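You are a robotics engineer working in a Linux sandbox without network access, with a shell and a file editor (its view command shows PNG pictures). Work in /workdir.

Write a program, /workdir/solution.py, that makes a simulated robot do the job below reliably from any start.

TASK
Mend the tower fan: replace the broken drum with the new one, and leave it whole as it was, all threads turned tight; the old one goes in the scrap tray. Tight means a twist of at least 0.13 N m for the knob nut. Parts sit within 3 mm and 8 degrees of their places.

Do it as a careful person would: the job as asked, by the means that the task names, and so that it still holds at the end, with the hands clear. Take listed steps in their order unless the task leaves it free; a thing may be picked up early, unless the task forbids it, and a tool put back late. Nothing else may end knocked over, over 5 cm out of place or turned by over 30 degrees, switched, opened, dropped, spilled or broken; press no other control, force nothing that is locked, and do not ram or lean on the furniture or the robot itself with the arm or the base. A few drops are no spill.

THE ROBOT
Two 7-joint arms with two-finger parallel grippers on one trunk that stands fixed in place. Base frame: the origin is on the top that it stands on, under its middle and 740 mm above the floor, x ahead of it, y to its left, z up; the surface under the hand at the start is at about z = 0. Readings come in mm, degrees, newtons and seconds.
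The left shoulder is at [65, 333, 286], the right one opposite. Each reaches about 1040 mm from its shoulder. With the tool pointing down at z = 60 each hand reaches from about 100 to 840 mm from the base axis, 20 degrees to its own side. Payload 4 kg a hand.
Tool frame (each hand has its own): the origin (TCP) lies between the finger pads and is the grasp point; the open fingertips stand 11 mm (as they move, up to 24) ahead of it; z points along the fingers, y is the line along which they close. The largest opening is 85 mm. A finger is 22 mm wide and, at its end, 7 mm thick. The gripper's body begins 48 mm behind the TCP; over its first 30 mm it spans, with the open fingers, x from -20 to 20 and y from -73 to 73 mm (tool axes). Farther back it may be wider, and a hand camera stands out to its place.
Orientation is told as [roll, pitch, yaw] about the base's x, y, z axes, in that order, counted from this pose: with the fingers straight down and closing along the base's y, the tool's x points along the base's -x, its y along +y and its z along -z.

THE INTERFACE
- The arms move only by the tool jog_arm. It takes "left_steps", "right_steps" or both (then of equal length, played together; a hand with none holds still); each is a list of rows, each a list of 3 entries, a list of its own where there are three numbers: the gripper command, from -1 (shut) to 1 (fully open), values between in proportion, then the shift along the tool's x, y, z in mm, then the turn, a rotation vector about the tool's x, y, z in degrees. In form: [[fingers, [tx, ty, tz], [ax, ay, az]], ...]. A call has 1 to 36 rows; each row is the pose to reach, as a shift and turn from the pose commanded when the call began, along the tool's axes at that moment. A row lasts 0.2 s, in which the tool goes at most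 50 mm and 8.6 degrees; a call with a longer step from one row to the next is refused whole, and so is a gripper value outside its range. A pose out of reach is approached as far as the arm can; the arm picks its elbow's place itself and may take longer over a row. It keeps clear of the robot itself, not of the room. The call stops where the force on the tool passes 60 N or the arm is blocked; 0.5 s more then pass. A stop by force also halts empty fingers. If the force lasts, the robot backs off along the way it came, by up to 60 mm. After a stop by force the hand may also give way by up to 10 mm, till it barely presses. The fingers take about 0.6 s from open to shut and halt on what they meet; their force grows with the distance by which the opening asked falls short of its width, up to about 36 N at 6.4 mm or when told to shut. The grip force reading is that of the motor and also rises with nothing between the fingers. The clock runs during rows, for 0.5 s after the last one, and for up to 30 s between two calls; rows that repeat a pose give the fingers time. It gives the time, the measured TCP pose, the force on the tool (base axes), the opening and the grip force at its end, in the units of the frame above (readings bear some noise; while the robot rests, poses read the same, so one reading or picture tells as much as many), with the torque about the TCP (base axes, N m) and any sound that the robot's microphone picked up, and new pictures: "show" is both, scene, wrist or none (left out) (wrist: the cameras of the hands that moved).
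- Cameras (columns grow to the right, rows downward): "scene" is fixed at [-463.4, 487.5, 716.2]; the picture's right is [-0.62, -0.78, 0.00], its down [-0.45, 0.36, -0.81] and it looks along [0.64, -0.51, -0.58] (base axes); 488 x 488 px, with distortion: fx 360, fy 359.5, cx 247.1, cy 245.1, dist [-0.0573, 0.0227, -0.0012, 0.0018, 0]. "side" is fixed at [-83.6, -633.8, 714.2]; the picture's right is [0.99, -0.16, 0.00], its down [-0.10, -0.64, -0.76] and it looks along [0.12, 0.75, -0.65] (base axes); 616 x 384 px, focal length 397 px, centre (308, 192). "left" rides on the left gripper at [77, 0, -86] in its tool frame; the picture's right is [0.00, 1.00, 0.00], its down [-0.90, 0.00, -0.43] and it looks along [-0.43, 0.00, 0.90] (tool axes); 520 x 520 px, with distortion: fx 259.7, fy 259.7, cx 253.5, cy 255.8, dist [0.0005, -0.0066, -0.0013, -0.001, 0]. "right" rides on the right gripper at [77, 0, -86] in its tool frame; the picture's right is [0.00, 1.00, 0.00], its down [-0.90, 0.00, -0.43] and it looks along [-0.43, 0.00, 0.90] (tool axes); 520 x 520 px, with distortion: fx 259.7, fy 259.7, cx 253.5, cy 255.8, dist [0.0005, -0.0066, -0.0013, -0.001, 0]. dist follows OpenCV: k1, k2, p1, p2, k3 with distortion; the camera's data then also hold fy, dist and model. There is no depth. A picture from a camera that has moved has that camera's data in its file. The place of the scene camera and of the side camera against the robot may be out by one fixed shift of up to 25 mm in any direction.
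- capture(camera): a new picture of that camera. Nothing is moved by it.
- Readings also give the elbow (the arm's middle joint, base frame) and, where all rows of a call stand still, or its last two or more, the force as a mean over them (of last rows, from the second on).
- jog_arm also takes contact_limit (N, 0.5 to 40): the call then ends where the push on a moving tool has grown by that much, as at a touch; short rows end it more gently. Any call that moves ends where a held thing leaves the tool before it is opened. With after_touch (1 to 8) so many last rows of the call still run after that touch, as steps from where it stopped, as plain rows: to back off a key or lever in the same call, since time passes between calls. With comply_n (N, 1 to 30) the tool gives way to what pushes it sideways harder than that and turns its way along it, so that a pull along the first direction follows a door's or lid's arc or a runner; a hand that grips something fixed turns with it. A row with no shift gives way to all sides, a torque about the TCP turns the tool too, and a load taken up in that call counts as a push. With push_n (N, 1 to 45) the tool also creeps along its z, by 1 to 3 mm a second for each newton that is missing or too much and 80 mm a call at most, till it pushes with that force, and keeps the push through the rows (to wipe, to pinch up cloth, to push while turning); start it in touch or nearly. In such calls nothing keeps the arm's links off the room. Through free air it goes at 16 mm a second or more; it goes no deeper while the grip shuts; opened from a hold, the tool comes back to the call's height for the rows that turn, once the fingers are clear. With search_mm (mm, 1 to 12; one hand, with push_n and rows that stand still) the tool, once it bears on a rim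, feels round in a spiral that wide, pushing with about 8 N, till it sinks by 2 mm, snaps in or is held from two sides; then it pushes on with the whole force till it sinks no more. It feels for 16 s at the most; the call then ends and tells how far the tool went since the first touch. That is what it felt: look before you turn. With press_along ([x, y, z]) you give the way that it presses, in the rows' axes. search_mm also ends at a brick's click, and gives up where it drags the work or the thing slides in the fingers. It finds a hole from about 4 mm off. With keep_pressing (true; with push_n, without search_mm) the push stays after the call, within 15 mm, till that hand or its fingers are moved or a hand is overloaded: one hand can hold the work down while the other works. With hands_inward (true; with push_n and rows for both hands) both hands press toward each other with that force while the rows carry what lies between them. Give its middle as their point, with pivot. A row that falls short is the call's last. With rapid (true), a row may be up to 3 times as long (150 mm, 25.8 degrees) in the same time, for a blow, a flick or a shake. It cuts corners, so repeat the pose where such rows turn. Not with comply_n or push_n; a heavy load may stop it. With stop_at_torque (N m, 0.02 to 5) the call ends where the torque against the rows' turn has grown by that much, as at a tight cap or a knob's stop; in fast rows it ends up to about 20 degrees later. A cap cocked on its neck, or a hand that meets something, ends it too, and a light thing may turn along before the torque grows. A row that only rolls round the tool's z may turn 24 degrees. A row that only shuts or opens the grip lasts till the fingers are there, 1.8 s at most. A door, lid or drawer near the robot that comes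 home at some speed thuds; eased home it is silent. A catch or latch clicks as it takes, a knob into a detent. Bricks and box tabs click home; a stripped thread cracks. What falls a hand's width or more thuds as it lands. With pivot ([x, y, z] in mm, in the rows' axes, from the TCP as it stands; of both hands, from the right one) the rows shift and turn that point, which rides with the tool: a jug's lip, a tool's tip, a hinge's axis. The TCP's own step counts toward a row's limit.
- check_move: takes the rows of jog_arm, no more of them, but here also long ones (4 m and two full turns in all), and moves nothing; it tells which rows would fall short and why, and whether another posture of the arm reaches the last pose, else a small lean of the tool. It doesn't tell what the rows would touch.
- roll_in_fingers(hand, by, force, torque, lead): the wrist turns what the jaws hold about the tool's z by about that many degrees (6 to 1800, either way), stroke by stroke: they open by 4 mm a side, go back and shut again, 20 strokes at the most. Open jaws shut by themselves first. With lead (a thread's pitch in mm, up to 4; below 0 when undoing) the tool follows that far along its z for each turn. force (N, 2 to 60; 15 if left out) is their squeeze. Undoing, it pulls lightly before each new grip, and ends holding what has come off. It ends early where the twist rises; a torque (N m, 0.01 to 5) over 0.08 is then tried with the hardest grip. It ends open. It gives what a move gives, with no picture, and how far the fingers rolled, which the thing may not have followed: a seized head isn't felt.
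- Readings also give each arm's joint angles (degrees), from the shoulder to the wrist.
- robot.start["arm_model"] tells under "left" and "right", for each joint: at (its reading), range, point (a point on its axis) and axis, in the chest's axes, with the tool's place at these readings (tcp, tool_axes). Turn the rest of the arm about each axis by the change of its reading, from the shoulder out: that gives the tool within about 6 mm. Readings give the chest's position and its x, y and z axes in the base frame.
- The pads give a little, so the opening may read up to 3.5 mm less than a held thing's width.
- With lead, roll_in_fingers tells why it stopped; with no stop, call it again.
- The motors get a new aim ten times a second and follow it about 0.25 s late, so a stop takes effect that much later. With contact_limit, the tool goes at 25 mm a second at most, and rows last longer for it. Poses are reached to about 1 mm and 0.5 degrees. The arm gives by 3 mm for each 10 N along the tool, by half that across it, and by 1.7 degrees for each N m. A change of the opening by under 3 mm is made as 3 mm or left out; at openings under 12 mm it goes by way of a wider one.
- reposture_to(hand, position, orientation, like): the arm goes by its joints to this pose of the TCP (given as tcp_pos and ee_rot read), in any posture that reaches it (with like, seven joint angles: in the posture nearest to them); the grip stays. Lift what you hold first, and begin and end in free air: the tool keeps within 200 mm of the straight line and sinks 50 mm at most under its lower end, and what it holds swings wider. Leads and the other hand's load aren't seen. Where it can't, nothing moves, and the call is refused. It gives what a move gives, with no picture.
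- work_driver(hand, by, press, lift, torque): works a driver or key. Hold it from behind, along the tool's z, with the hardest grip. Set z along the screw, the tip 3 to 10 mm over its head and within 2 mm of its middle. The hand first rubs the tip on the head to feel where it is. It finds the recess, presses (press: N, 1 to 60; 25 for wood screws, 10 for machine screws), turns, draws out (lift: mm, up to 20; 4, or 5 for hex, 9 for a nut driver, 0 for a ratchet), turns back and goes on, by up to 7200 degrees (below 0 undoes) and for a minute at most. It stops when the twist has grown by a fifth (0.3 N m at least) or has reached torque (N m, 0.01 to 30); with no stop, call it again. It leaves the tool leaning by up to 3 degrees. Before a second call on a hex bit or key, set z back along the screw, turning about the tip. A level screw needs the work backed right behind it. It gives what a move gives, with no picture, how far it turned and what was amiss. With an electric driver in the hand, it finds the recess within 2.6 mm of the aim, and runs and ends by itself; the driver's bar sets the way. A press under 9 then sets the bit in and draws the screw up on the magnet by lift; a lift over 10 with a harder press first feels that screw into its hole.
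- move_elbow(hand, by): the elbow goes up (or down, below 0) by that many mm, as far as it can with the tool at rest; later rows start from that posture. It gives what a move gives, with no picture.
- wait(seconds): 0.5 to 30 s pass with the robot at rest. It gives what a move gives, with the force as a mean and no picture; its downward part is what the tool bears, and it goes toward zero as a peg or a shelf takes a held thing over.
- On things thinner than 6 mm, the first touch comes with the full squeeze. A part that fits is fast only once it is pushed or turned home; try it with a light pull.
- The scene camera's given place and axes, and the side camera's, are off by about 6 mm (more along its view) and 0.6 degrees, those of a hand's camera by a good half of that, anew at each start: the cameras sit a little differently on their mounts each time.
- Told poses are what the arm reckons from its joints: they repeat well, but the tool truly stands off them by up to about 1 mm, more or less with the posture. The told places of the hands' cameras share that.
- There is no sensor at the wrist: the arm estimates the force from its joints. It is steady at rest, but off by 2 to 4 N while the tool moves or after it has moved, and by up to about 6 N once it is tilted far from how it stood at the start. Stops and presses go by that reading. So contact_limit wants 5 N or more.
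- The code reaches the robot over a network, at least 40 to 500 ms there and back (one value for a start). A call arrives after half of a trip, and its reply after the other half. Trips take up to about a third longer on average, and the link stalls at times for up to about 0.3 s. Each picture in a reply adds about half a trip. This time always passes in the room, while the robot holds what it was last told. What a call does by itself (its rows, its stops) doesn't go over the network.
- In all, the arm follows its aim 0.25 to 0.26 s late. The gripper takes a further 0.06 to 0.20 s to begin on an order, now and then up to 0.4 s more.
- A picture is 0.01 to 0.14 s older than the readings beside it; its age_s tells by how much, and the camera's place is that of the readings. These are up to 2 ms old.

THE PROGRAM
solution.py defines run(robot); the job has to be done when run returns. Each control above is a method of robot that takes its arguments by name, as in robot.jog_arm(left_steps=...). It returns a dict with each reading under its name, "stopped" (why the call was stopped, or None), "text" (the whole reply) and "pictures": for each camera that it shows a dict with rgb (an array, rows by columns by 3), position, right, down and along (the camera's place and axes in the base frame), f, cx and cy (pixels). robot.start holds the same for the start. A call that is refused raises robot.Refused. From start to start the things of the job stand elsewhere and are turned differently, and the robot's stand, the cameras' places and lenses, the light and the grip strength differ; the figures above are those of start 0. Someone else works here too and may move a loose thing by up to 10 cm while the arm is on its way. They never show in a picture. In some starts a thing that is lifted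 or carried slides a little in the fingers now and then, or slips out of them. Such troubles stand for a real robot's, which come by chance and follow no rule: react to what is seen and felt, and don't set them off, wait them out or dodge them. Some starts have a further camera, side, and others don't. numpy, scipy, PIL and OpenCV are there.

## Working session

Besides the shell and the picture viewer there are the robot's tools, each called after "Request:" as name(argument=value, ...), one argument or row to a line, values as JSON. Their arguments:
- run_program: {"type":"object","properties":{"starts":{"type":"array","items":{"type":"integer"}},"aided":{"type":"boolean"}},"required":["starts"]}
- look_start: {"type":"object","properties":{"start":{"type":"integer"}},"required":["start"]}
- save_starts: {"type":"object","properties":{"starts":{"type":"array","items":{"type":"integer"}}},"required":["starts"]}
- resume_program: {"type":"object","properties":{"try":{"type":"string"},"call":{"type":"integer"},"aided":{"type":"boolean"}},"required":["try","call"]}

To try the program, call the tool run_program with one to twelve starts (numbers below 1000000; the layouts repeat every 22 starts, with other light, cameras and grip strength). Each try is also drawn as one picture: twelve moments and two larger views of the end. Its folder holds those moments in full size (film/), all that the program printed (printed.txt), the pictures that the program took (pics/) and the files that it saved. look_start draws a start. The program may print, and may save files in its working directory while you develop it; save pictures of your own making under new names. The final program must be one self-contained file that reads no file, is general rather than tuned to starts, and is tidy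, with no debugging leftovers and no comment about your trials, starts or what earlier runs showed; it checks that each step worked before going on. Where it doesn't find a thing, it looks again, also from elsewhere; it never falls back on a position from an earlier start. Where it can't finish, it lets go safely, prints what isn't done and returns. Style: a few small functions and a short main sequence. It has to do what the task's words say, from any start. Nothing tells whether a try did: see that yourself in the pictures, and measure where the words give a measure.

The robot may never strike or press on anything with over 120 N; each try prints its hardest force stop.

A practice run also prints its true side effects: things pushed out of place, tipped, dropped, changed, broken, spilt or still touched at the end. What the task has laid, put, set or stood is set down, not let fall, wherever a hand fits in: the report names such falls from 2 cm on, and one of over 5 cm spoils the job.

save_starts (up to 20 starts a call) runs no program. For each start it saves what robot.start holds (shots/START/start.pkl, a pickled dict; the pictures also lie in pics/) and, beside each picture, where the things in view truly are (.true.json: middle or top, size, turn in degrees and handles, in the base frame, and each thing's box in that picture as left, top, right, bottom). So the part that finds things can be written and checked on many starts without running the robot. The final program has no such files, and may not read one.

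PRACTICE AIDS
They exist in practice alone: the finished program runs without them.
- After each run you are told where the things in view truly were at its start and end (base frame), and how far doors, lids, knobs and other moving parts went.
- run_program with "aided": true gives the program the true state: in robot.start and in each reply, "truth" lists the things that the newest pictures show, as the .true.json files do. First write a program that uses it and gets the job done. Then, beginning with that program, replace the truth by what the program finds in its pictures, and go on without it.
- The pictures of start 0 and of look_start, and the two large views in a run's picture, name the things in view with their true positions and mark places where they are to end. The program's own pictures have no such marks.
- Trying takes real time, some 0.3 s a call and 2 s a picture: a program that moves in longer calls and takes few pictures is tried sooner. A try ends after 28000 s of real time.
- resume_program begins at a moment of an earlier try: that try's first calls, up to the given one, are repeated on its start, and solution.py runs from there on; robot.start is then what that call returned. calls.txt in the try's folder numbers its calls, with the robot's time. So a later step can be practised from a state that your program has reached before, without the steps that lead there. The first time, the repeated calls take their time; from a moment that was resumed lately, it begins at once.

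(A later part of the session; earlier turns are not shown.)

Request:
run_program(
  starts=[0,1,2,3,6,7,8,11],
  aided=true,
)

```text
start 0: the program ran to its end; ended at 69 s after 43 calls; force stops 0; side effects: none; picture: runs/022_start0/film.png
truly, at the start (base frame, mm): tower fan foot middle [159.0, 67.0, 74.0], turned -62.0 degrees; drum middle [112.0, 232.0, 45.0], turned -49.0 degrees; louvre sleeve middle [159.0, 67.0, 75.0], turned -62.0 degrees; top plate middle [159.0, 67.0, 131.0], turned -62.0 degrees; knob nut middle [159.0, 67.0, 147.0], turned -62.0 degrees; broken drum middle [159.0, 67.0, 76.0], turned -62.0 degrees; scrap tray top [31.0, -187.0, 4.0], turned -79.0 degrees; tower fan leaflet middle [393.0, 262.0, 133.0], turned -74.0 degrees; blower drum carton middle [450.0, -320.0, 55.0], turned -88.0 degrees
truly, at the end (base frame, mm): tower fan foot middle [159.0, 67.0, 74.0], turned -62.0 degrees; drum middle [-6.0, 230.0, 21.0], turned 39.0 degrees; louvre sleeve middle [159.0, 67.0, 75.0], turned -62.0 degrees; top plate middle [159.0, 67.0, 131.0], turned -62.0 degrees; knob nut middle [159.0, 67.0, 147.0], turned -62.0 degrees; scrap tray top [31.0, -187.0, 4.0], turned -79.0 degrees; tower fan leaflet middle [393.0, 262.0, 133.0], turned -74.0 degrees
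drop [ 25. 180.  76.] -> [-6.0, 230.0, 21.0] tilt 90 est [ -9. 232.  21.]
plan inf
gave up no hand can bring the new drum to its place

start 1: the program ran to its end; ended at 63 s after 41 calls; force stops 0; side effects: none; picture: runs/022_start1/film.png
truly, at the start (base frame, mm): tower fan foot middle [254.0, 89.0, 74.0], turned -174.0 degrees; drum middle [217.0, -101.0, 45.0], turned -71.0 degrees; louvre sleeve middle [254.0, 89.0, 75.0], turned -174.0 degrees; top plate middle [254.0, 89.0, 131.0], turned -174.0 degrees; knob nut middle [254.0, 89.0, 147.0], turned -174.0 degrees; broken drum middle [254.0, 89.0, 76.0], turned -174.0 degrees; scrap tray top [74.0, -174.0, 4.0], turned -70.0 degrees; tower fan leaflet middle [487.0, 24.0, 133.0], turned -84.0 degrees; scrap tray middle [74.0, -174.0, 14.0], turned -70.0 degrees
truly, at the end (base frame, mm): tower fan foot middle [254.0, 89.0, 74.0], turned -174.0 degrees; drum middle [270.0, -261.0, 21.0], turned -10.0 degrees; louvre sleeve middle [254.0, 89.0, 75.0], turned -174.0 degrees; top plate middle [254.0, 89.0, 131.0], turned -174.0 degrees; knob nut middle [254.0, 89.0, 147.0], turned -174.0 degrees; broken drum middle [254.0, 89.0, 76.0], turned -174.0 degrees; scrap tray top [74.0, -174.0, 4.0], turned -70.0 degrees; scrap tray middle [74.0, -174.0, 14.0], turned -70.0 degrees; tower fan leaflet middle [487.0, 24.0, 133.0], turned -84.0 degrees
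drop [ 279. -199.   60.] -> [270.0, -261.0, 21.0] tilt 90 est [ 266. -260.   21.]
plan 132.7
gave up no hand can bring the new drum to its place

start 2: the program ran to its end; ended at 79 s after 55 calls; force stops 0; side effects: none; picture: runs/022_start2/film.png
truly, at the start (base frame, mm): tower fan foot middle [63.0, 147.0, 74.0], turned 117.0 degrees; drum middle [235.0, 224.0, 45.0], turned 117.0 degrees; louvre sleeve middle [63.0, 147.0, 75.0], turned 117.0 degrees; top plate middle [63.0, 147.0, 131.0], turned 117.0 degrees; knob nut middle [63.0, 147.0, 147.0], turned 117.0 degrees; broken drum middle [63.0, 147.0, 76.0], turned 117.0 degrees; scrap tray top [186.0, 528.0, 4.0], turned 79.0 degrees; scrap tray middle [186.0, 528.0, 14.0], turned 79.0 degrees
truly, at the end (base frame, mm): tower fan foot middle [63.0, 147.0, 74.0], turned 117.0 degrees; drum middle [117.0, 59.0, 21.0], turned 52.0 degrees; louvre sleeve middle [63.0, 147.0, 75.0], turned 117.0 degrees; top plate middle [63.0, 147.0, 131.0], turned 117.0 degrees; knob nut middle [63.0, 147.0, 147.0], turned 117.0 degrees; broken drum middle [63.0, 147.0, 76.0], turned 117.0 degrees; scrap tray top [186.0, 528.0, 4.0], turned 79.0 degrees; scrap tray middle [186.0, 528.0, 14.0], turned 79.0 degrees; tower fan leaflet middle [-190.0, 176.0, 133.0], turned 98.0 degrees
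drop [208. 104.  50.] -> [213.0, 132.0, 45.0] tilt 0 est [213. 132.  45.]
drop [157.   5.  61.] -> [117.0, 59.0, 21.0] tilt 90 est [117.  59.  21.]
plan inf
gave up no hand can bring the new drum to its place

start 3: the program ran to its end; ended at 43 s after 33 calls; force stops 0; side effects: none; picture: runs/022_start3/film.png
truly, at the start (base frame, mm): tower fan foot middle [233.0, -200.0, 74.0], turned -23.0 degrees; drum middle [49.0, -152.0, 45.0], turned 145.0 degrees; louvre sleeve middle [233.0, -200.0, 75.0], turned -23.0 degrees; top plate middle [233.0, -200.0, 131.0], turned -23.0 degrees; knob nut middle [233.0, -200.0, 147.0], turned -23.0 degrees; broken drum middle [233.0, -200.0, 76.0], turned -23.0 degrees; scrap tray top [363.0, -390.0, 4.0], turned 171.0 degrees; tower fan leaflet middle [395.0, -86.0, 133.0], turned -49.0 degrees; scrap tray middle [363.0, -390.0, 14.0], turned 171.0 degrees
truly, at the end (base frame, mm): tower fan foot middle [233.0, -200.0, 74.0], turned -23.0 degrees; drum middle [150.0, -131.0, 21.0], turned -122.0 degrees; louvre sleeve middle [233.0, -200.0, 75.0], turned -23.0 degrees; top plate middle [233.0, -200.0, 131.0], turned -23.0 degrees; knob nut middle [233.0, -200.0, 147.0], turned -23.0 degrees; broken drum middle [233.0, -200.0, 76.0], turned -23.0 degrees; scrap tray top [363.0, -390.0, 4.0], turned 171.0 degrees; tower fan leaflet middle [395.0, -86.0, 133.0], turned -49.0 degrees
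drop [  89. -101.  127.] -> [150.0, -131.0, 21.0] tilt 90 est [ 151. -129.   21.]
plan inf
gave up no hand can bring the new drum to its place

start 6: the program ran to its end; ended at 87 s after 47 calls; force stops 0; side effects: none; picture: runs/022_start6/film.png
truly, at the start (base frame, mm): tower fan foot middle [141.0, -31.0, 74.0], turned 114.0 degrees; drum middle [11.0, -160.0, 45.0], turned 74.0 degrees; louvre sleeve middle [141.0, -31.0, 75.0], turned 114.0 degrees; top plate middle [141.0, -31.0, 131.0], turned 114.0 degrees; knob nut middle [141.0, -31.0, 147.0], turned 114.0 degrees; broken drum middle [141.0, -31.0, 76.0], turned 114.0 degrees; scrap tray top [157.0, 151.0, 4.0], turned 101.0 degrees
truly, at the end (base frame, mm): tower fan foot middle [141.0, -31.0, 74.0], turned 114.0 degrees; drum middle [56.0, -230.0, 21.0], turned 154.0 degrees; louvre sleeve middle [141.0, -31.0, 75.0], turned 114.0 degrees; top plate middle [141.0, -31.0, 131.0], turned 114.0 degrees; knob nut middle [141.0, -31.0, 147.0], turned 114.0 degrees; broken drum middle [141.0, -31.0, 76.0], turned 114.0 degrees; scrap tray top [157.0, 151.0, 4.0], turned 101.0 degrees; tower fan leaflet middle [-244.0, -139.0, 133.0], turned 85.0 degrees
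drop [  87. -172.   82.] -> [56.0, -230.0, 21.0] tilt 90 est [  50. -231.   21.]
plan inf
gave up no hand can bring the new drum to its place

start 7: the program ran to its end; ended at 178 s after 118 calls; force stops 0; side effects: tw drum is still touched; picture: runs/022_start7/film.png
truly, at the start (base frame, mm): tower fan foot middle [119.0, -187.0, 74.0], turned -62.0 degrees; drum middle [215.0, -336.0, 45.0], turned 79.0 degrees; louvre sleeve middle [119.0, -187.0, 75.0], turned -62.0 degrees; top plate middle [119.0, -187.0, 131.0], turned -62.0 degrees; knob nut middle [119.0, -187.0, 147.0], turned -62.0 degrees; scrap tray top [169.0, -607.0, 4.0], turned -91.0 degrees; tower fan leaflet middle [450.0, -351.0, 133.0], turned -84.0 degrees; blower drum carton middle [500.0, -720.0, 55.0], turned -88.0 degrees
truly, at the end (base frame, mm): tower fan foot middle [119.0, -187.0, 74.0], turned -62.0 degrees; drum middle [256.0, -208.0, 71.0], turned 38.0 degrees; louvre sleeve middle [119.0, -187.0, 75.0], turned -62.0 degrees; top plate middle [119.0, -187.0, 131.0], turned -62.0 degrees; knob nut middle [119.0, -187.0, 147.0], turned -62.0 degrees; broken drum middle [119.0, -187.0, 76.0], turned -62.0 degrees; scrap tray top [169.0, -607.0, 4.0], turned -91.0 degrees; tower fan leaflet middle [450.0, -351.0, 133.0], turned -84.0 degrees; scrap tray middle [169.0, -607.0, 14.0], turned -91.0 degrees
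drop [ 252. -121.   70.] -> [272.0, -73.0, 21.0] tilt 90 est [272. -73.  21.]
plan 3.3
stood up
drop [ 243. -263.   54.] -> [237.0, -230.0, 45.0] tilt 0 est [ 236. -233.   45.]
drop [ 216. -147.   96.] -> [256.0, -206.0, 21.0] tilt 90 est [ 253. -206.   21.]
plan 7.4
gave up the left hand finds no way

start 8: the program ran to its end; ended at 200 s after 132 calls; force stops 0; side effects: none; picture: runs/022_start8/film.png
truly, at the start (base frame, mm): tower fan foot middle [20.0, 174.0, 74.0], turned -26.0 degrees; drum middle [183.0, 160.0, 45.0], turned 169.0 degrees; louvre sleeve middle [20.0, 174.0, 75.0], turned -26.0 degrees; top plate middle [20.0, 174.0, 131.0], turned -26.0 degrees; knob nut middle [20.0, 174.0, 147.0], turned -26.0 degrees; scrap tray top [206.0, -147.0, 4.0], turned -76.0 degrees; tower fan leaflet middle [440.0, 206.0, 133.0], turned -109.0 degrees
truly, at the end (base frame, mm): tower fan foot middle [20.0, 174.0, 74.0], turned -26.0 degrees; drum middle [200.0, 200.0, 45.0], turned 168.0 degrees; louvre sleeve middle [20.0, 174.0, 75.0], turned -26.0 degrees; top plate middle [20.0, 174.0, 131.0], turned -26.0 degrees; knob nut middle [20.0, 174.0, 147.0], turned -26.0 degrees; broken drum middle [20.0, 174.0, 76.0], turned -26.0 degrees; scrap tray top [206.0, -147.0, 4.0], turned -76.0 degrees; tower fan leaflet middle [440.0, 206.0, 133.0], turned -109.0 degrees
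drop [165.  54.  74.] -> [198.0, 123.0, 21.0] tilt 90 est [200. 119.  21.]
plan 5.1
stood up
drop [200. 245.  50.] -> [218.0, 255.0, 45.0] tilt 0 est [211. 253.  45.]
drop [180. 130.  55.] -> [184.0, 135.0, 45.0] tilt 0 est [178. 136.  45.]
drop [195. 202.  50.] -> [200.0, 200.0, 45.0] tilt 0 est [194. 200.  45.]

start 11: the program ran to its end; ended at 37 s after 28 calls; force stops 0; side effects: none; picture: runs/022_start11/film.png
truly, at the start (base frame, mm): tower fan foot middle [86.0, -91.0, 74.0], turned -30.0 degrees; drum middle [186.0, -181.0, 45.0], turned 158.0 degrees; louvre sleeve middle [86.0, -91.0, 75.0], turned -30.0 degrees; top plate middle [86.0, -91.0, 131.0], turned -30.0 degrees; knob nut middle [86.0, -91.0, 147.0], turned -30.0 degrees; scrap tray top [395.0, -453.0, 4.0], turned -16.0 degrees; scrap tray middle [395.0, -453.0, 14.0], turned -16.0 degrees; tower fan leaflet middle [230.0, 29.0, 133.0], turned -45.0 degrees
truly, at the end (base frame, mm): tower fan foot middle [86.0, -91.0, 74.0], turned -30.0 degrees; drum middle [124.0, -183.0, 21.0], turned 92.0 degrees; louvre sleeve middle [86.0, -91.0, 75.0], turned -30.0 degrees; top plate middle [86.0, -91.0, 131.0], turned -30.0 degrees; knob nut middle [86.0, -91.0, 147.0], turned -30.0 degrees; scrap tray top [395.0, -453.0, 4.0], turned -16.0 degrees; tower fan leaflet middle [230.0, 29.0, 133.0], turned -45.0 degrees; scrap tray middle [395.0, -453.0, 14.0], turned -16.0 degrees
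Trouble: the new drum has slipped out of the fingers
plan inf
gave up no hand can bring the new drum to its place
```

```bash
cd /workdir && wc -l dev/src/*.py && cat dev/src/a_see.py
```

```text
  250 dev/src/a_see.py
  372 dev/src/b_move.py
  547 dev/src/c_job.py
 1169 total
"""Mend the tower fan: take it apart, swap the broken drum for the new one, and put it together.

Lengths are in mm and angles in degrees. A pose is a 4 x 4 matrix in the base frame.
"""
import cv2
import numpy as np
from numpy.linalg import inv, norm
from scipy.optimize import least_squares
from scipy.spatial.transform import Rotation

OUTLINE = 120       # points sought along an outline
ROD_TOP = 148       # height of the tip of the fan's rod
KNOB_SEAT = 138     # height of the tight knob nut
THREAD = 2160       # the turn that takes it from the start of its thread to its seat, at 1 mm a turn
SNUG = 150          # within this turn of its seat the knob nut may be stiff
FIRM = 26           # the push (N) that keeps the fan from turning along with a stiff knob nut
TIGHT = 0.38        # the twist (N m) that counts as tight, well over the noise of its reading
HOME = 2.4          # a part that stands less than this over its seat is home
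SEEN = 0.25         # the score from which a view counts as showing a thing
ATTEMPTS = 6        # how often a step is tried
UPPER_ARM, FOREARM, WRIST = 420.8, 314.3, 309.5
GIVE = 0.55         # how far the aim lies beyond the tool for each newton of push
BLOCKED = 100       # the cost from which a pose is impossible
HOVER = 70          # from how far back the hand looks at what it is about to take
HEADINGS = np.arange(0, 360, 10)


class Trouble(Exception):
    """A step did not work."""


# ---------------------------------------------------------------- geometry

def frame(pos=(0, 0, 0), yaw=0.0, pitch=0.0):
    """Pose(s) at pos whose x axis is raised by pitch and then turned about the vertical by yaw."""
    x, y, z, a, b = np.broadcast_arrays(*np.moveaxis(np.asarray(pos, float), -1, 0),
                                        np.radians(yaw), np.radians(pitch))
    ca, sa, cb, sb, o = np.cos(a), np.sin(a), np.cos(b), np.sin(b), 0 * a
    cells = [ca * cb, -sa, -ca * sb, x, sa * cb, ca, -sa * sb, y, sb, o, cb, z, o, o, o, o + 1]
    return np.stack(cells, -1).reshape(x.shape + (4, 4))


def tool(pos, heading, pitch=0.0):
    """Tool pose(s), fingers down: the camera stands out toward heading, and pitch raises it."""
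    return frame(pos, heading, pitch) @ np.diag([1.0, -1.0, -1.0, 1.0])


def nudge(step):
    """The pose of a shift and a rotation vector."""
    pose = frame(step[:3])
    pose[:3, :3] = Rotation.from_rotvec(step[3:], degrees=True).as_matrix()
    return pose


def raised(pose, height):
    return frame((0, 0, height)) @ pose


def carried(pose, points):
    """Points given in the frame of the pose(s), in the base frame."""
    return points @ np.swapaxes(pose[..., :3, :3], -1, -2) + pose[..., None, :3, 3]


def bearing(vector):
    return np.degrees(np.arctan2(vector[..., 1], vector[..., 0]))


def wrap(angle):
    return (angle + 180) % 360 - 180


def apart(a, b):
    """How far apart two poses are, seen from above."""
    return norm(a[..., :2, 3] - b[..., :2, 3], axis=-1)


def lattice(centre, reach, step):
    """Points on a level grid round centre."""
    line = np.arange(-(reach // step), reach // step + 1) * step
    x, y = (v.ravel() for v in np.meshgrid(line, line))
    return (np.c_[x, y, 0 * x] + centre)[np.hypot(x, y) <= reach]


def lathe(profile, box=(0, 0)):
    """Points on rings of (radius, height); box moves the four quarters apart to a rounded box."""
    a = np.radians(np.arange(3.75, 360, 7.5))
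    rim = np.c_[np.cos(a), np.sin(a)]
    return np.vstack([np.c_[r * rim + np.sign(rim) * box, 0 * a + z] for r, z in profile])


class Thing:
    """A convex thing with its origin in the middle of its underside."""

    def __init__(self, name, colour, profile, box=(0, 0), bore=None, seat=None, grip=None):
        self.name, self.colour = name, colour
        self.points = lathe(profile, box)
        self.radius, self.height = norm(self.points[:, :2], axis=1).max(), self.points[:, 2].max()
        self.round, self.oblong, self.tall = not any(box), box[0] != box[1], self.height > 40
        self.play = 0.25 if self.round else 0.1             # how near its outline colours are sampled
        self.bore = bore and lathe([(bore, self.height)])   # the rim of the hole in its top
        self.seat = seat                                    # its height in the fan
        self.grip = grip                                    # the TCP's height over its origin
        self.stances = [frame()] + [frame((self.height / 2, 0, self.radius), pitch=90)] * int(self.tall)
        self.pose, self.lost = None, True

    def lies(self):
        return self.pose[2, 2] < 0.5

    def grasps(self, pitch):
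        """Tool poses all round the thing, in its own frame."""
        if self.lies():
            return tool((0, 0, 0.62 * self.height), HEADINGS, pitch) @ frame((0, 0, -12))
        return tool((0, 0, self.grip + abs(pitch) / (-15 if self.tall else 25)), HEADINGS, pitch)

    def put(self, pose):
        """Note a pose that was seen; of those that look alike, the one nearest to the last."""
        if self.pose is not None:
            alike = pose @ frame(yaw=np.arange(0, 360, 1 if self.round else 180 if self.oblong else 90))
            if pose[2, 2] < 0.5:
                alike = pose @ np.array([frame(), tool((0, 0, self.height), 0)])
            pose = alike[norm((alike - self.pose) * (1, 1, 0, 1), axis=(1, 2)).argmin()]
        self.pose, self.lost = pose, False


# ---------------------------------------------------------------- pictures

def colour_masks(rgb):
    """Colour classes, judged against the green of the bench so that the light doesn't matter."""
    rgb = rgb + 4
    r, g, b = np.moveaxis(rgb, -1, 0)
    greenish = (g > 1.25 * r) & (g > 1.03 * b) & (g > 25)
    bench = np.median(rgb[greenish], 0) if greenish.mean() > 0.02 else np.float32([52, 96, 76])
    r, light, b = np.moveaxis(np.log(rgb / bench), -1, 0)
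    red = r - light
    blue = b - light - red / 2
    hue = np.degrees(np.arctan2(blue, red - 0.55))      # the same for a colour and its highlights
    grey = (red > 0.33) & (red < 0.95) & (abs(blue) < 0.2)
    masks = {"green": (red < 0.33) & (abs(blue) < 0.11),
             "white": grey & (light > -0.25), "dark": grey & (light < 0.15),
             "teal": (blue > 0.12) & (hue > 147), "blue": (blue > 0.2) & (hue > 105) & (hue < 147),
             "red": (red > 0.95) & (hue > -52), "brown": (blue < -0.22) & (hue < -52)}
    return {name: mask.astype(np.float32) for name, mask in masks.items()}


class View:
    """A picture with its camera; mount is the correction of the camera's told place, if known."""

    def __init__(self, picture, mount=None):
        self.picture, self.exact = picture, mount is not None
        self.rgb = cv2.GaussianBlur(np.float32(picture["rgb"]), (0, 0), 0.85)
        self.masks = colour_masks(self.rgb)
        told = frame(picture["position"])
        told[:3, :3] = np.c_[picture["right"], picture["down"], picture["along"]]
        self.camera = told @ mount if self.exact else told

    def project(self, points, step=np.eye(4)):
        """Pixels of base-frame points; step is a change of the camera's place."""
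        p, to_camera = self.picture, inv(self.camera @ step)
        seen = points @ to_camera[:3, :3].T + to_camera[:3, 3]
        x, y = np.moveaxis(np.clip(seen[..., :2] / np.maximum(seen[..., 2:], 1), -1.6, 1.6), -1, 0)
        k1, k2, p1, p2, k3 = p.get("dist", np.zeros(5))
        r2 = x * x + y * y
        gain = 1 + r2 * (k1 + r2 * (k2 + r2 * k3))
        u = x * gain + 2 * p1 * x * y + p2 * (r2 + 2 * x * x)
        v = y * gain + 2 * p2 * x * y + p1 * (r2 + 2 * y * y)
        return np.stack([p["f"] * u + p["cx"], p.get("fy", p["f"]) * v + p["cy"]], -1)

    def shows(self, colour, pixels):
        """How far each pixel of a table of pixels has the colour (0 outside the picture)."""
        return cv2.remap(self.masks[colour], np.float32(pixels), None, cv2.INTER_LINEAR)

    def match(self, thing, poses, play=0.25):
        """For each pose: along how much of its outline the thing's colour meets that of the ground."""
        pixels = self.project(carried(poses, thing.points[::3]))
        middle = (pixels.max(1, keepdims=True) + pixels.min(1, keepdims=True)) / 2
        a = np.radians(np.arange(10, 370, 45))
        corners = (pixels @ np.array([np.cos(a), np.sin(a)])).argmax(1)
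        rim = np.take_along_axis(pixels, corners[..., None], 1) - middle
        rim = np.concatenate([rim, (rim + np.roll(rim, 1, 1)) / 2], 1)
        inside, outside = middle + (1 - play) * rim, middle + (1 + play) * rim
        ground = self.shows("green", outside) + self.shows("red", outside) * (thing.colour != "red")
        if poses[0, 2, 3] > 100:        # on top of the fan any other colour will do
            ground = 1 - self.shows(thing.colour, outside)
        return (self.shows(thing.colour, inside) * ground).mean(1)

    def edges(self, points, colour, pose, reach, hole, step):
        """Seek the outline of the points within reach pixels of where the pose puts it.

        Gives the outline's points, and its normals and pixels, where an edge was found.
        """
        pixels = self.project(carried(pose, points), step)
        hull = cv2.convexHull(np.float32(pixels), returnPoints=False)[:, 0]
        hull = np.r_[hull, hull[0]]
        run = np.r_[0, np.cumsum(norm(np.diff(pixels[hull], axis=0), axis=1))]
        stops = np.linspace(0, run[-1], int(np.clip(run[-1], 20, OUTLINE)), endpoint=False)
        points = np.stack([np.interp(stops, run, c) for c in points[hull].T], 1)
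        at = self.project(carried(pose, points), step)
        normal = (np.roll(at, -1, 0) - np.roll(at, 1, 0))[:, ::-1] * ((-1, 1) if hole else (1, -1))
        normal /= norm(normal, axis=1, keepdims=True) + 1e-9
        steps = np.arange(-reach - 2.5, reach + 2.6, 0.5)
        lines = np.float32(at[:, None] + steps[:, None] * normal[:, None])
        rgb = cv2.remap(self.rgb, lines, None, cv2.INTER_CUBIC, borderMode=cv2.BORDER_REPLICATE)
        change = rgb[:, :-4] - rgb[:, 4:]
        contrast = np.maximum(change.mean(2), 0) if hole else norm(change, axis=2)
        before, here, after = contrast[:, 2:-4], contrast[:, 3:-3], contrast[:, 4:-2]
        own = self.shows(colour, lines)
        score = here * (here > before) * (here >= after) * own[:, :-10] * (1 - 0.7 * own[:, 10:])
        best = np.arange(len(at)), score.argmax(1)
        fine = (before - after)[best] / np.minimum((before - 2 * here + after)[best], -1e-3) / 4
        at = at + (steps[5:-5][best[1]] + fine)[:, None] * normal
        found = score[best] > 5
        return points[found], normal[found], at[found]

    def locate(self, thing, pose, shift, turn=0):
        """Fit a thing's pose; gives it, and the share of the outline that was found."""
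        doubt = 0 if self.exact else 3
        _, poses, shares = fit([self], [thing], [pose], [(0, 0, doubt, 0, 0, 0), (*shift, 0, 0, turn)])
        return poses[0], shares[0]


def fit(views, things, poses, slack):
    """Fit the cameras' common mount and the things' poses to the things' outlines.

    slack holds, for the mount and then for each thing, its play in three shifts and three turns.
    Gives the mount, the poses and, for each thing, the share of its outline that was found.
    """
    slack = np.array(slack, float)
    outlines = [(i, t.points, False) for i, t in enumerate(things)]
    outlines += [(i, t.bore, True) for i, t in enumerate(things) if t.bore is not None]

    def unpack(x):
        steps = np.zeros(slack.shape)
        steps[slack > 0] = x * slack[slack > 0]
        return nudge(steps[0]), [frame(pose[:3, 3]) @ nudge(step) @ frame(-pose[:3, 3]) @ pose
                                 for pose, step in zip(poses, steps[1:])]

    def misses(x):
        mount, now = unpack(x)
        return [(normal * (view.project(carried(now[i], points), mount) - at)).sum(1)
                for i, view, points, normal, at in found]

    x = np.zeros((slack > 0).sum())
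    for reach in (12, 6, 3, 2):
        mount, now = unpack(x)
        found = [(i, view, *view.edges(points, things[i].colour, now[i], reach, hole, mount))
                 for i, points, hole in outlines if reach < 12 or not hole for view in views]
        x = least_squares(lambda x: np.concatenate(misses(x) + [x]), x, bounds=(-2.5, 2.5),
                          loss="cauchy", f_scale=reach / 4, max_nfev=15).x
    shares = np.reshape([(abs(m) < 1).sum() / OUTLINE for m in misses(x)], (len(outlines), -1))
    return (*unpack(x), shares.mean(1)[:len(things)])
```

```bash
cd /workdir && cat dev/src/b_move.py
```

```text
# ---------------------------------------------------------------- the bench

def disc(cells):
    return cv2.getStructuringElement(cv2.MORPH_ELLIPSE, (cells, cells))


def depth_in(mask):
    """How far each 10 mm cell lies inside the mask (below 0: outside)."""
    inner, outer = (cv2.distanceTransform(np.uint8(m), cv2.DIST_L2, 5) for m in (mask, ~mask))
    return 10 * np.clip(inner - outer, -100, 100)


class Bench:
    """What the pictures have shown of the bench top and of the room, in 10 mm cells."""

    def __init__(self, indoors):
        line = np.arange(-1200, 1201, 10)
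        self.cells = np.stack(np.meshgrid(line, line, [0]), -1)[:, :, 0]
        self.bare = np.zeros(self.cells.shape[:2], bool)
        self.indoors = np.zeros_like(self.bare)
        self.indoors[self.index(np.array(indoors))] = True

    def index(self, points):
        cell = np.clip(np.round(points[..., :2] / 10).astype(int) + 120, 0, 240)
        return cell[..., 1], cell[..., 0]

    def add(self, view, exact):
        """Note the green in a view. Only a hand's camera is exact enough to call a cell bare."""
        green = np.uint8(view.shows("green", view.project(self.cells)) > 0.8)
        _, patches, stats, _ = cv2.connectedComponentsWithStats(cv2.morphologyEx(green, cv2.MORPH_OPEN, disc(3)))
        green = (patches > 0) & (stats[patches, cv2.CC_STAT_AREA] > 150)
        self.bare |= green & exact
        self.indoors |= cv2.erode(np.uint8(green), disc(3 if exact else 7)) > 0
        hull = cv2.convexHull(cv2.findNonZero(np.uint8(self.indoors)))
        self.room = depth_in(cv2.fillConvexPoly(np.zeros(green.shape, np.uint8), hull, 1) > 0)

    def open_ground(self, posts):
        """Distance from what is neither bare bench nor one of the known posts."""
        unknown = np.uint8(~self.bare)
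        for x, y, radius, _ in posts:
            cv2.circle(unknown, (round(x / 10) + 120, round(y / 10) + 120), round(radius / 10) + 2, 0, -1)
        return depth_in(cv2.morphologyEx(unknown, cv2.MORPH_OPEN, disc(7)) == 0)


# ---------------------------------------------------------------- the arms

class Arm:
    """One arm with its gripper and camera."""

    def __init__(self, robot, name):
        self.robot, self.name = robot, name
        base = robot.start["arm_model"][name]["point"][0]
        self.shoulder = np.add(robot.start["chest position"], (base[0], base[1], 0))
        self.mount = None               # correction of the camera's told place
        self.opening = 85               # what the fingers are told
        self.held = self.in_hand = None
        self.bias = 0                   # by how much the held part looks higher than it is
        self.dead_ends = []             # poses that it failed to get to
        self.read(robot.start)
        self.aim = self.pose            # the pose last commanded, from which rows count

    def read(self, reply):
        def own(key):
            return np.array(reply[f"{self.name}_{key}"])

        turn = Rotation.from_euler("xyz", own("ee_rot"), degrees=True).as_rotvec(degrees=True)
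        self.pose = nudge(np.r_[own("tcp_pos"), turn]) @ tool((0, 0, 0), 180)
        self.elbow, self.joints, self.width = own("elbow"), own("joint angles"), own("width")
        self.force, self.torque = own("force"), own("wrist_torque")
        return reply["stopped"]

    def rows(self, poses):
        steps = inv(self.aim) @ poses
        turns = Rotation.from_matrix(steps[:, :3, :3]).as_rotvec(degrees=True)
        for before, turn in zip(turns, turns[1:]):
            if norm(turn - before) > 180:
                turn *= 1 - 360 / norm(turn)
        return [self.row(step[:3, 3], turn) for step, turn in zip(steps, turns)]

    def row(self, shift=(0, 0, 0), turn=(0, 0, 0)):
        return [self.opening / 42.5 - 1, [float(v) for v in shift], [float(v) for v in turn]]

    def jog(self, rows, **options):
        """Run the rows; gives why they were stopped, if they were."""
        stopped = self.read(self.robot.jog_arm(**{f"{self.name}_steps": rows}, show="none", **options))
        self.aim = self.aim @ nudge(np.r_[rows[-1][1], rows[-1][2]])
        _, shift, turn = self.rows(self.pose[None])[0]
        if stopped or "push_n" in options:
            self.aim = self.pose @ frame((0, 0, 0 if stopped else GIVE * options["push_n"]))
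        else:       # a small miss is the servos' play, a large one an error of the reckoning
            self.aim = self.aim @ nudge(np.r_[shift, turn] * np.clip(max(norm(shift) / 2.5, norm(turn) / 1.5), 0.25, 1))
        if self.held and self.width < 2 * self.held.radius - 8:
            part, self.held = self.held, None
            part.pose, part.lost = self.pose @ self.in_hand, True
            raise Trouble(f"the {part.name} has slipped out of the fingers")
        return stopped

    def reaches(self, poses):
        reply = self.robot.check_move(**{f"{self.name}_steps": self.rows(poses)})
        return "fall short" not in reply["text"]

    def line(self, target, stride=30, **options):
        """Go straight to the target."""
        _, shift, turn = self.rows(target[None])[0]
        count = int(max(norm(shift) / stride, norm(turn) / 8)) + 1
        shares = np.linspace(0, 1, min(count, 36) + 1)[1:, None]
        return self.jog([self.row(*both) for both in zip(shares * shift, shares * turn)], **options)

    def settle(self, target, within=0.5):
        """Go to a target close by, and take out what the servos leave."""
        for _ in range(3):
            self.line(target)
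            if norm(self.pose[:3, 3] - target[:3, 3]) < within:
                break

    def grip(self, opening):
        self.opening = min(opening, 85)
        return self.jog([self.row()])

    def roll(self, angle, stride=13, **options):
        """Turn the upright tool counterclockwise, seen from above."""
        shares = np.linspace(0, 1, int(abs(angle) / stride) + 2)[1:]
        return self.jog([self.row(turn=(0, 0, -angle * share)) for share in shares], **options)

    def height_over(self, place):
        """How high the held part is over a place."""
        return (self.pose @ self.in_hand)[2, 3] - place[2, 3]

    def raise_elbow(self):
        self.read(self.robot.move_elbow(hand=self.name, by=250))
        self.aim = self.pose

    def polar(self, poses):
        """Azimuth and distance from the shoulder, height, heading against the azimuth, pitch."""
        out = poses[..., :2, 3] - self.shoulder[:2]
        heading = wrap(bearing(poses[..., :3, 1]) + 90 - bearing(out))
        pitch = np.degrees(np.arctan2(poses[..., 2, 0], -poses[..., 2, 2]))
        return np.stack([bearing(out), norm(out, axis=-1), poses[..., 2, 3], heading, pitch], -1)

    def effort(self, poses):
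        """A small cost for the way to each pose, and a large one close to a dead end."""
        cost = abs(self.polar(poses) - self.polar(self.pose)) @ (1 / 100, 1 / 500, 0, 1 / 300, 0)
        for pose in self.dead_ends:
            cost += 20 * shortfall(norm((poses - pose)[..., :3, :] * (100, 100, 100, 1), axis=(-2, -1)), 120)
        return cost

    def from_polar(self, values):
        azimuth, distance, z, heading, pitch = np.moveaxis(values, -1, 0)
        a = np.radians(azimuth)
        pos = np.stack([self.shoulder[0] + distance * np.cos(a), self.shoulder[1] + distance * np.sin(a), z], -1)
        return tool(pos, azimuth + heading, pitch)

    def posture(self, poses):
        """With the elbow up: its place, the upper arm's lean, and the play left in the joints."""
        wrist = poses[..., :3, 3] - WRIST * poses[..., :3, 2]
        span = wrist - self.shoulder
        reach, level = norm(span, axis=-1), norm(span[..., :2], axis=-1)
        spread = (UPPER_ARM ** 2 + reach ** 2 - FOREARM ** 2) / (2 * UPPER_ARM * reach)
        lean = np.arctan2(level, span[..., 2]) - np.arccos(np.clip(spread, -1, 1))
        upper = np.stack([span[..., 0] / level * np.sin(lean), span[..., 1] / level * np.sin(lean), np.cos(lean)], -1)
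        elbow = self.shoulder + UPPER_ARM * upper
        forearm = ((wrist - elbow)[..., None, :] @ poses[..., :3, :3])[..., 0, :] / FOREARM
        bend = np.degrees(np.arccos(np.clip(forearm[..., 2], -1, 1)))
        inward = bearing(span) * -np.sign(self.shoulder[1])
        twist = wrap(bearing(poses[..., :2, 3] - self.shoulder[:2]) - bearing(span))
        play = [60 - abs(twist), (reach - 252) / 2, (726 - reach) / 2, 113 - bend, bend - 15, 168 - abs(bearing(forearm)), 115 - inward]
        return elbow, np.degrees(lean), np.min(play, 0)

    def spheres(self, poses, opening, elbow):
        """Centres and radii of spheres that cover the arm and what it holds."""
        finger = (opening / 2 + 4, 8, 13), (opening / 2 + 6, -14, 15), (opening / 4 + 32, -42, 22), (54, -80, 20)
        hand = [(0, side * y, z, r) for y, z, r in finger for side in (-1, 1)]
        hand += [(84, 0, -95, 23), (-45, 0, -98, 27), (58, 25, -158, 22), (58, -25, -158, 22)]
        if self.held:
            radius, height = self.held.radius, self.held.height
            levels = np.linspace(0.7 * radius, height, 1 + int(height / 40))
            hand += [(*(self.in_hand @ (0, 0, z, 1))[:3], radius) for z in levels]
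        hand = np.array(hand + [(0, 0, z, 44) for z in (-105, -155, -205, -255)] + [(0, 0, -WRIST, 55)])
        centres = carried(poses, hand[:, :3])
        wrist, elbow = centres[..., -1:, :], elbow[..., None, :]
        shares = np.array([[0.25], [0.5], [0.75]])
        links = [wrist + shares * (elbow - wrist), elbow, elbow + shares[:2] * (self.shoulder - elbow)]
        return np.concatenate([centres] + links, -2), np.r_[hand[:, 3], 48, 48, 48, 60, 50, 50]


def shortfall(value, margin):
    return np.clip(1 - value / margin, 0, 3) ** 2


def barrier(value, margin):
    """A cost that grows as the value falls under the margin, and blocks once it is below 0."""
    return 4 * shortfall(value, margin) + (value < 0) * (BLOCKED - value)


def gaps(centres, radii, others, other_radii):
    """The least gap between each set of spheres and the other spheres."""
    squares = (centres ** 2).sum(-1)[..., None] + (others ** 2).sum(-1) - 2 * centres @ others.T
    return ((np.sqrt(abs(squares)) - other_radii).min(-1) - radii).min(-1)


class Room:
    """Both arms, what stands round them, and the moves that keep clear of it."""

    def __init__(self, robot, things):
        self.robot, self.things = robot, things
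        self.arms = [Arm(robot, "left"), Arm(robot, "right")]
        self.chance = np.random.default_rng(0)
        pictures = robot.start["pictures"]
        self.cameras = list(pictures)
        known = [p["position"] for p in pictures.values()] + [arm.shoulder for arm in self.arms]
        self.bench = Bench(known + [arm.pose[:3, 3] for arm in self.arms])
        self.first_views = [self.note(name, picture) for name, picture in pictures.items()]

    def note(self, camera, picture):
        mounts = {arm.name: arm.mount for arm in self.arms}
        view = View(picture, mounts.get(camera))
        self.bench.add(view, camera in mounts)
        return view

    def look(self, camera):
        return self.note(camera, self.robot.capture(camera=camera)["pictures"][camera])

    def other(self, arm):
        return self.arms[arm is self.arms[0]]

    def posts(self, skip=()):
        """Upright cylinders (x, y, radius, top) round the robot's stand and the things."""
        posts = [(0, 0, 52, 45), (42, 0, 36, 105), (-15, 0, 36, 105), (-78, 0, 38, 115)]
        posts += [(*arm.shoulder[:2], 48, 300) for arm in self.arms]
        for thing in self.things:
            if not thing.lost and thing not in skip:
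                points = carried(thing.pose, thing.points)
                middle = points[:, :2].mean(0)
                posts.append((*middle, norm(points[:, :2] - middle, axis=1).max(), points[:, 2].max()))
                if thing.name == "fan":
                    posts.append((*middle, 5, ROD_TOP))
        return np.array(posts)

    def room_to_spare(self, arm, centres, radii, skip, other_stays):
        """The least gap from each set of spheres to the posts and to the robot itself."""
        posts, other = self.posts(skip), self.other(arm)
        beside = np.hypot(centres[..., :1] - posts[:, 0], centres[..., 1:2] - posts[:, 1]) - posts[:, 2]
        above = centres[..., 2:] - posts[:, 3]
        to_post = np.hypot(np.maximum(beside, 0), np.maximum(above, 0)) + np.minimum(np.maximum(beside, above), 0)
        body = [(20 - h / 4, 0, h, 26) for h in range(120, 900, 40)] + [(*a.shoulder, 60) for a in self.arms]
        body = np.array(body + [(*other.shoulder[:2], h, 50) for h in (350, 410)])
        gap = np.minimum((to_post.min(-1) - radii).min(-1), gaps(centres, radii, body[:, :3], body[:, 3]))
        if other_stays:
            return np.minimum(gap, gaps(centres, radii, *other.spheres(other.pose, other.width, other.elbow)) - 10)
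        over_shoulder = other.shoulder + np.outer((180, 260, 340), (0, 0, 1))
        return np.minimum(gap, np.maximum(gaps(centres, radii, over_shoulder, 75), 8))

    def cost(self, arm, poses, opening, skip=(), en_route=False):
        """How tight and awkward each tool pose is; en route, the other arm stays as it stands."""
        elbow, lean, play = arm.posture(poses)
        centres, radii = arm.spheres(poses, opening, elbow)
        z, cells = centres[..., 2], self.bench.index(centres)
        floor = (z - radii)[..., 4:12].min(-1) + 15
        if en_route:
            lowest = carried(poses @ arm.in_hand, arm.held.points[::4])[..., 2] if arm.held else z[..., :2] - 16
            floor = np.minimum(floor, lowest.min(-1) - 12)
        gap = np.minimum(floor, self.room_to_spare(arm, centres, radii, [*skip, arm.held], en_route))

        ground = self.bench.open_ground(self.posts())[cells]
        sheer = np.maximum(ground, z - 275) - radii
        sloped = np.maximum(sheer, (z - 70 + 1.7 * ground) / 2 - radii)
        wall = (self.bench.room[cells] - radii)[..., :-3]
        aloft = (poses[..., 2, 3] / 450) ** 2 + shortfall(ground[..., :2].min(-1), 60) / 4 if arm.held else 0
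        return (barrier(gap - 3, 35) + barrier(play, 10) + shortfall(lean, 12) + 4 * shortfall(wall.min(-1), 30)
                + shortfall(sheer.min(-1), 45) + 3 * shortfall(sloped.min(-1), 30) + aloft)

    def route(self, arm, target):
        """Poses, one a row, along the best of many paths by way of two points."""
        start, end = arm.polar(arm.pose), arm.polar(target)
        rolled = arm.joints[6] * (-1 if arm.name == "left" else 1)
        start[3] = rolled + wrap(start[3] - rolled)

        def trace(vias, count):
            corners = np.concatenate([0 * vias[:, :1] + start, vias, 0 * vias[:, :1] + end], 1)
            shares = np.linspace(0, 1, count, endpoint=False)[:, None]
            values = corners[:, :3, None] + shares * np.diff(corners, axis=1)[:, :, None]
            values = np.concatenate([values.reshape(len(vias), -1, 5), corners[:, 3:]], 1)
            poses = arm.from_polar(values)
            shift = norm(np.diff(poses[..., :3, 3], axis=1), axis=-1)
            turn = np.hypot(np.diff(values[..., 0] + values[..., 3]), np.diff(values[..., 4]))
            return values, np.maximum(shift / 36, turn / 7.5)

        shares = np.sort(self.chance.uniform(-0.3, 1.3, (120, 2, 5)).clip(0, 1), 1)
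        shares[0] = [[1 / 3], [2 / 3]]
        vias = start + shares * (end - start)
        vias[30:, :, 1:3] += self.chance.uniform((-40, 0), (120, 220), (90, 1, 2))
        for spread in np.linspace(2, 0, 10):
            values, rows = trace(vias, 9)
            costs = self.cost(arm, arm.from_polar(values), max(arm.width, arm.opening), en_route=True)
            best = vias[((2 * (costs[:, 1:] + costs[:, :-1]) + 1) * rows).sum(1).argmin()]
            steps = self.chance.normal(0, (10, 35, 45, 25, 8), (40, 2, 5)) * (self.chance.random((40, 2, 5)) < 0.4)
            vias = np.array([best, *(best + spread * steps)])
        (values,), (rows,) = trace(vias[:1], 30)
        done = np.r_[0, np.cumsum(rows)]
        stops = np.linspace(0, done[-1], int(done[-1]) + 2)[1:]
        return arm.from_polar(np.stack([np.interp(stops, done, column) for column in values.T], 1))

    def follow(self, arm, poses, then):
        """Go along the poses, leg by leg; False if they, or the poses in then, can't be reached."""
        costs = self.cost(arm, np.array([arm.pose, *poses]), max(arm.width, arm.opening), en_route=True)
        if costs.max() >= max(BLOCKED, costs[0] + 5):
            return False
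        legs = np.array_split(poses, (len(poses) + 21) // 22)
        for leg in legs:
            if not arm.reaches(np.array([*leg[::-3][::-1], *(then if leg is legs[-1] else ())])):
                return False
            stopped = arm.jog(arm.rows(leg))
            if stopped or norm(arm.pose[:3, 3] - leg[-1, :3, 3]) > 15:
                arm.dead_ends += [poses[-1], *then]
                raise Trouble(f"the {arm.name} hand was held up: {stopped}")
        return True

    def travel(self, arm, target, then=()):
        """Go to the target through free air, if the poses in then can be reached from it."""
        for attempt in range(4):
            if self.follow(arm, self.route(arm, target), then):
                break
            if attempt == 1:
                arm.raise_elbow()
        else:
            arm.dead_ends += [target, *then]
            raise Trouble(f"the {arm.name} hand finds no way")
        elbow, lean, _ = arm.posture(arm.pose)
        if norm(elbow - arm.elbow) > 70 and lean * np.sign(arm.joints[1]) > 6:
            arm.raise_elbow()

    def go(self, arm, target, then=()):
        """Travel, after the other arm has made way."""
        other, start, end = self.other(arm), arm.polar(arm.pose), arm.polar(target)
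        poses = np.array([*arm.from_polar(np.linspace(start, end, 6)), *then])
        centres, radii = arm.spheres(poses, 85, arm.posture(poses)[0])
        if gaps(centres, radii, *other.spheres(other.pose, other.width, other.elbow)).min() < 50:
            self.stand_by(other, [(swept, radii) for swept in centres])
        self.travel(arm, target, then)

    def stand_by(self, arm, sweep=()):
        """Take the arm to the nearest easy pose up in the air, away from the other's sweep."""
        choices = np.stack(np.meshgrid(np.arange(-130, 131, 10), (380, 450, 540), (320, 390),
                                       (-135, -90, 0, 90, 135), 0), -1).reshape(-1, 5)
        poses = arm.from_polar(choices)
        ways = arm.from_polar(np.linspace(arm.polar(arm.pose), choices, 6)[1:])
        costs = self.cost(arm, ways, arm.width, en_route=True)
        cost = np.where(costs[-1] < BLOCKED, costs[-1], np.inf) + costs.max(0) / 8 + 1.5 * arm.effort(poses)
        if sweep:
            own = arm.spheres(poses, arm.width, arm.posture(poses)[0])
            spare = np.array([gaps(*own, *spheres) for spheres in sweep])
            cost += 12 * shortfall(spare.min(0), 130) + barrier(spare[5:].min(0) - 20, 30)
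        if norm(poses[cost.argmin(), :3, 3] - arm.pose[:3, 3]) > 10:
            self.travel(arm, poses[cost.argmin()])

    def free_roll(self, arm, skip):
        """How far the upright tool can roll where it stands: clockwise (below 0), counterclockwise."""
        turns = np.outer((-1, 1), np.arange(0, 331, 5))
        costs = self.cost(arm, arm.pose @ frame(yaw=-turns), 85, skip, en_route=True)
        return turns[:, 1] * np.cumprod(costs[:, 1:] < costs[:, :1] + 4, 1).sum(1)

    def get_ready(self, arm):
        """Bring the elbow up without taking the shoulder over to its other side."""
        if norm(arm.posture(arm.pose)[0] - arm.elbow) > 50:
            now = arm.polar(arm.pose)
            poses = arm.from_polar(now + np.arange(-150, 151, 10)[:, None] * (0, 1, 0, 0, 0))
            sided = shortfall(arm.posture(poses)[1] * np.sign(arm.joints[1]), 9)
            wall = shortfall(self.bench.room[self.bench.index(poses[:, :3, 3])] - 80, 40) * (np.arange(31) > 15)
            arm.line(poses[(sided + 3 * wall + apart(poses, arm.pose) / 1000).argmin()])
            arm.raise_elbow()
```

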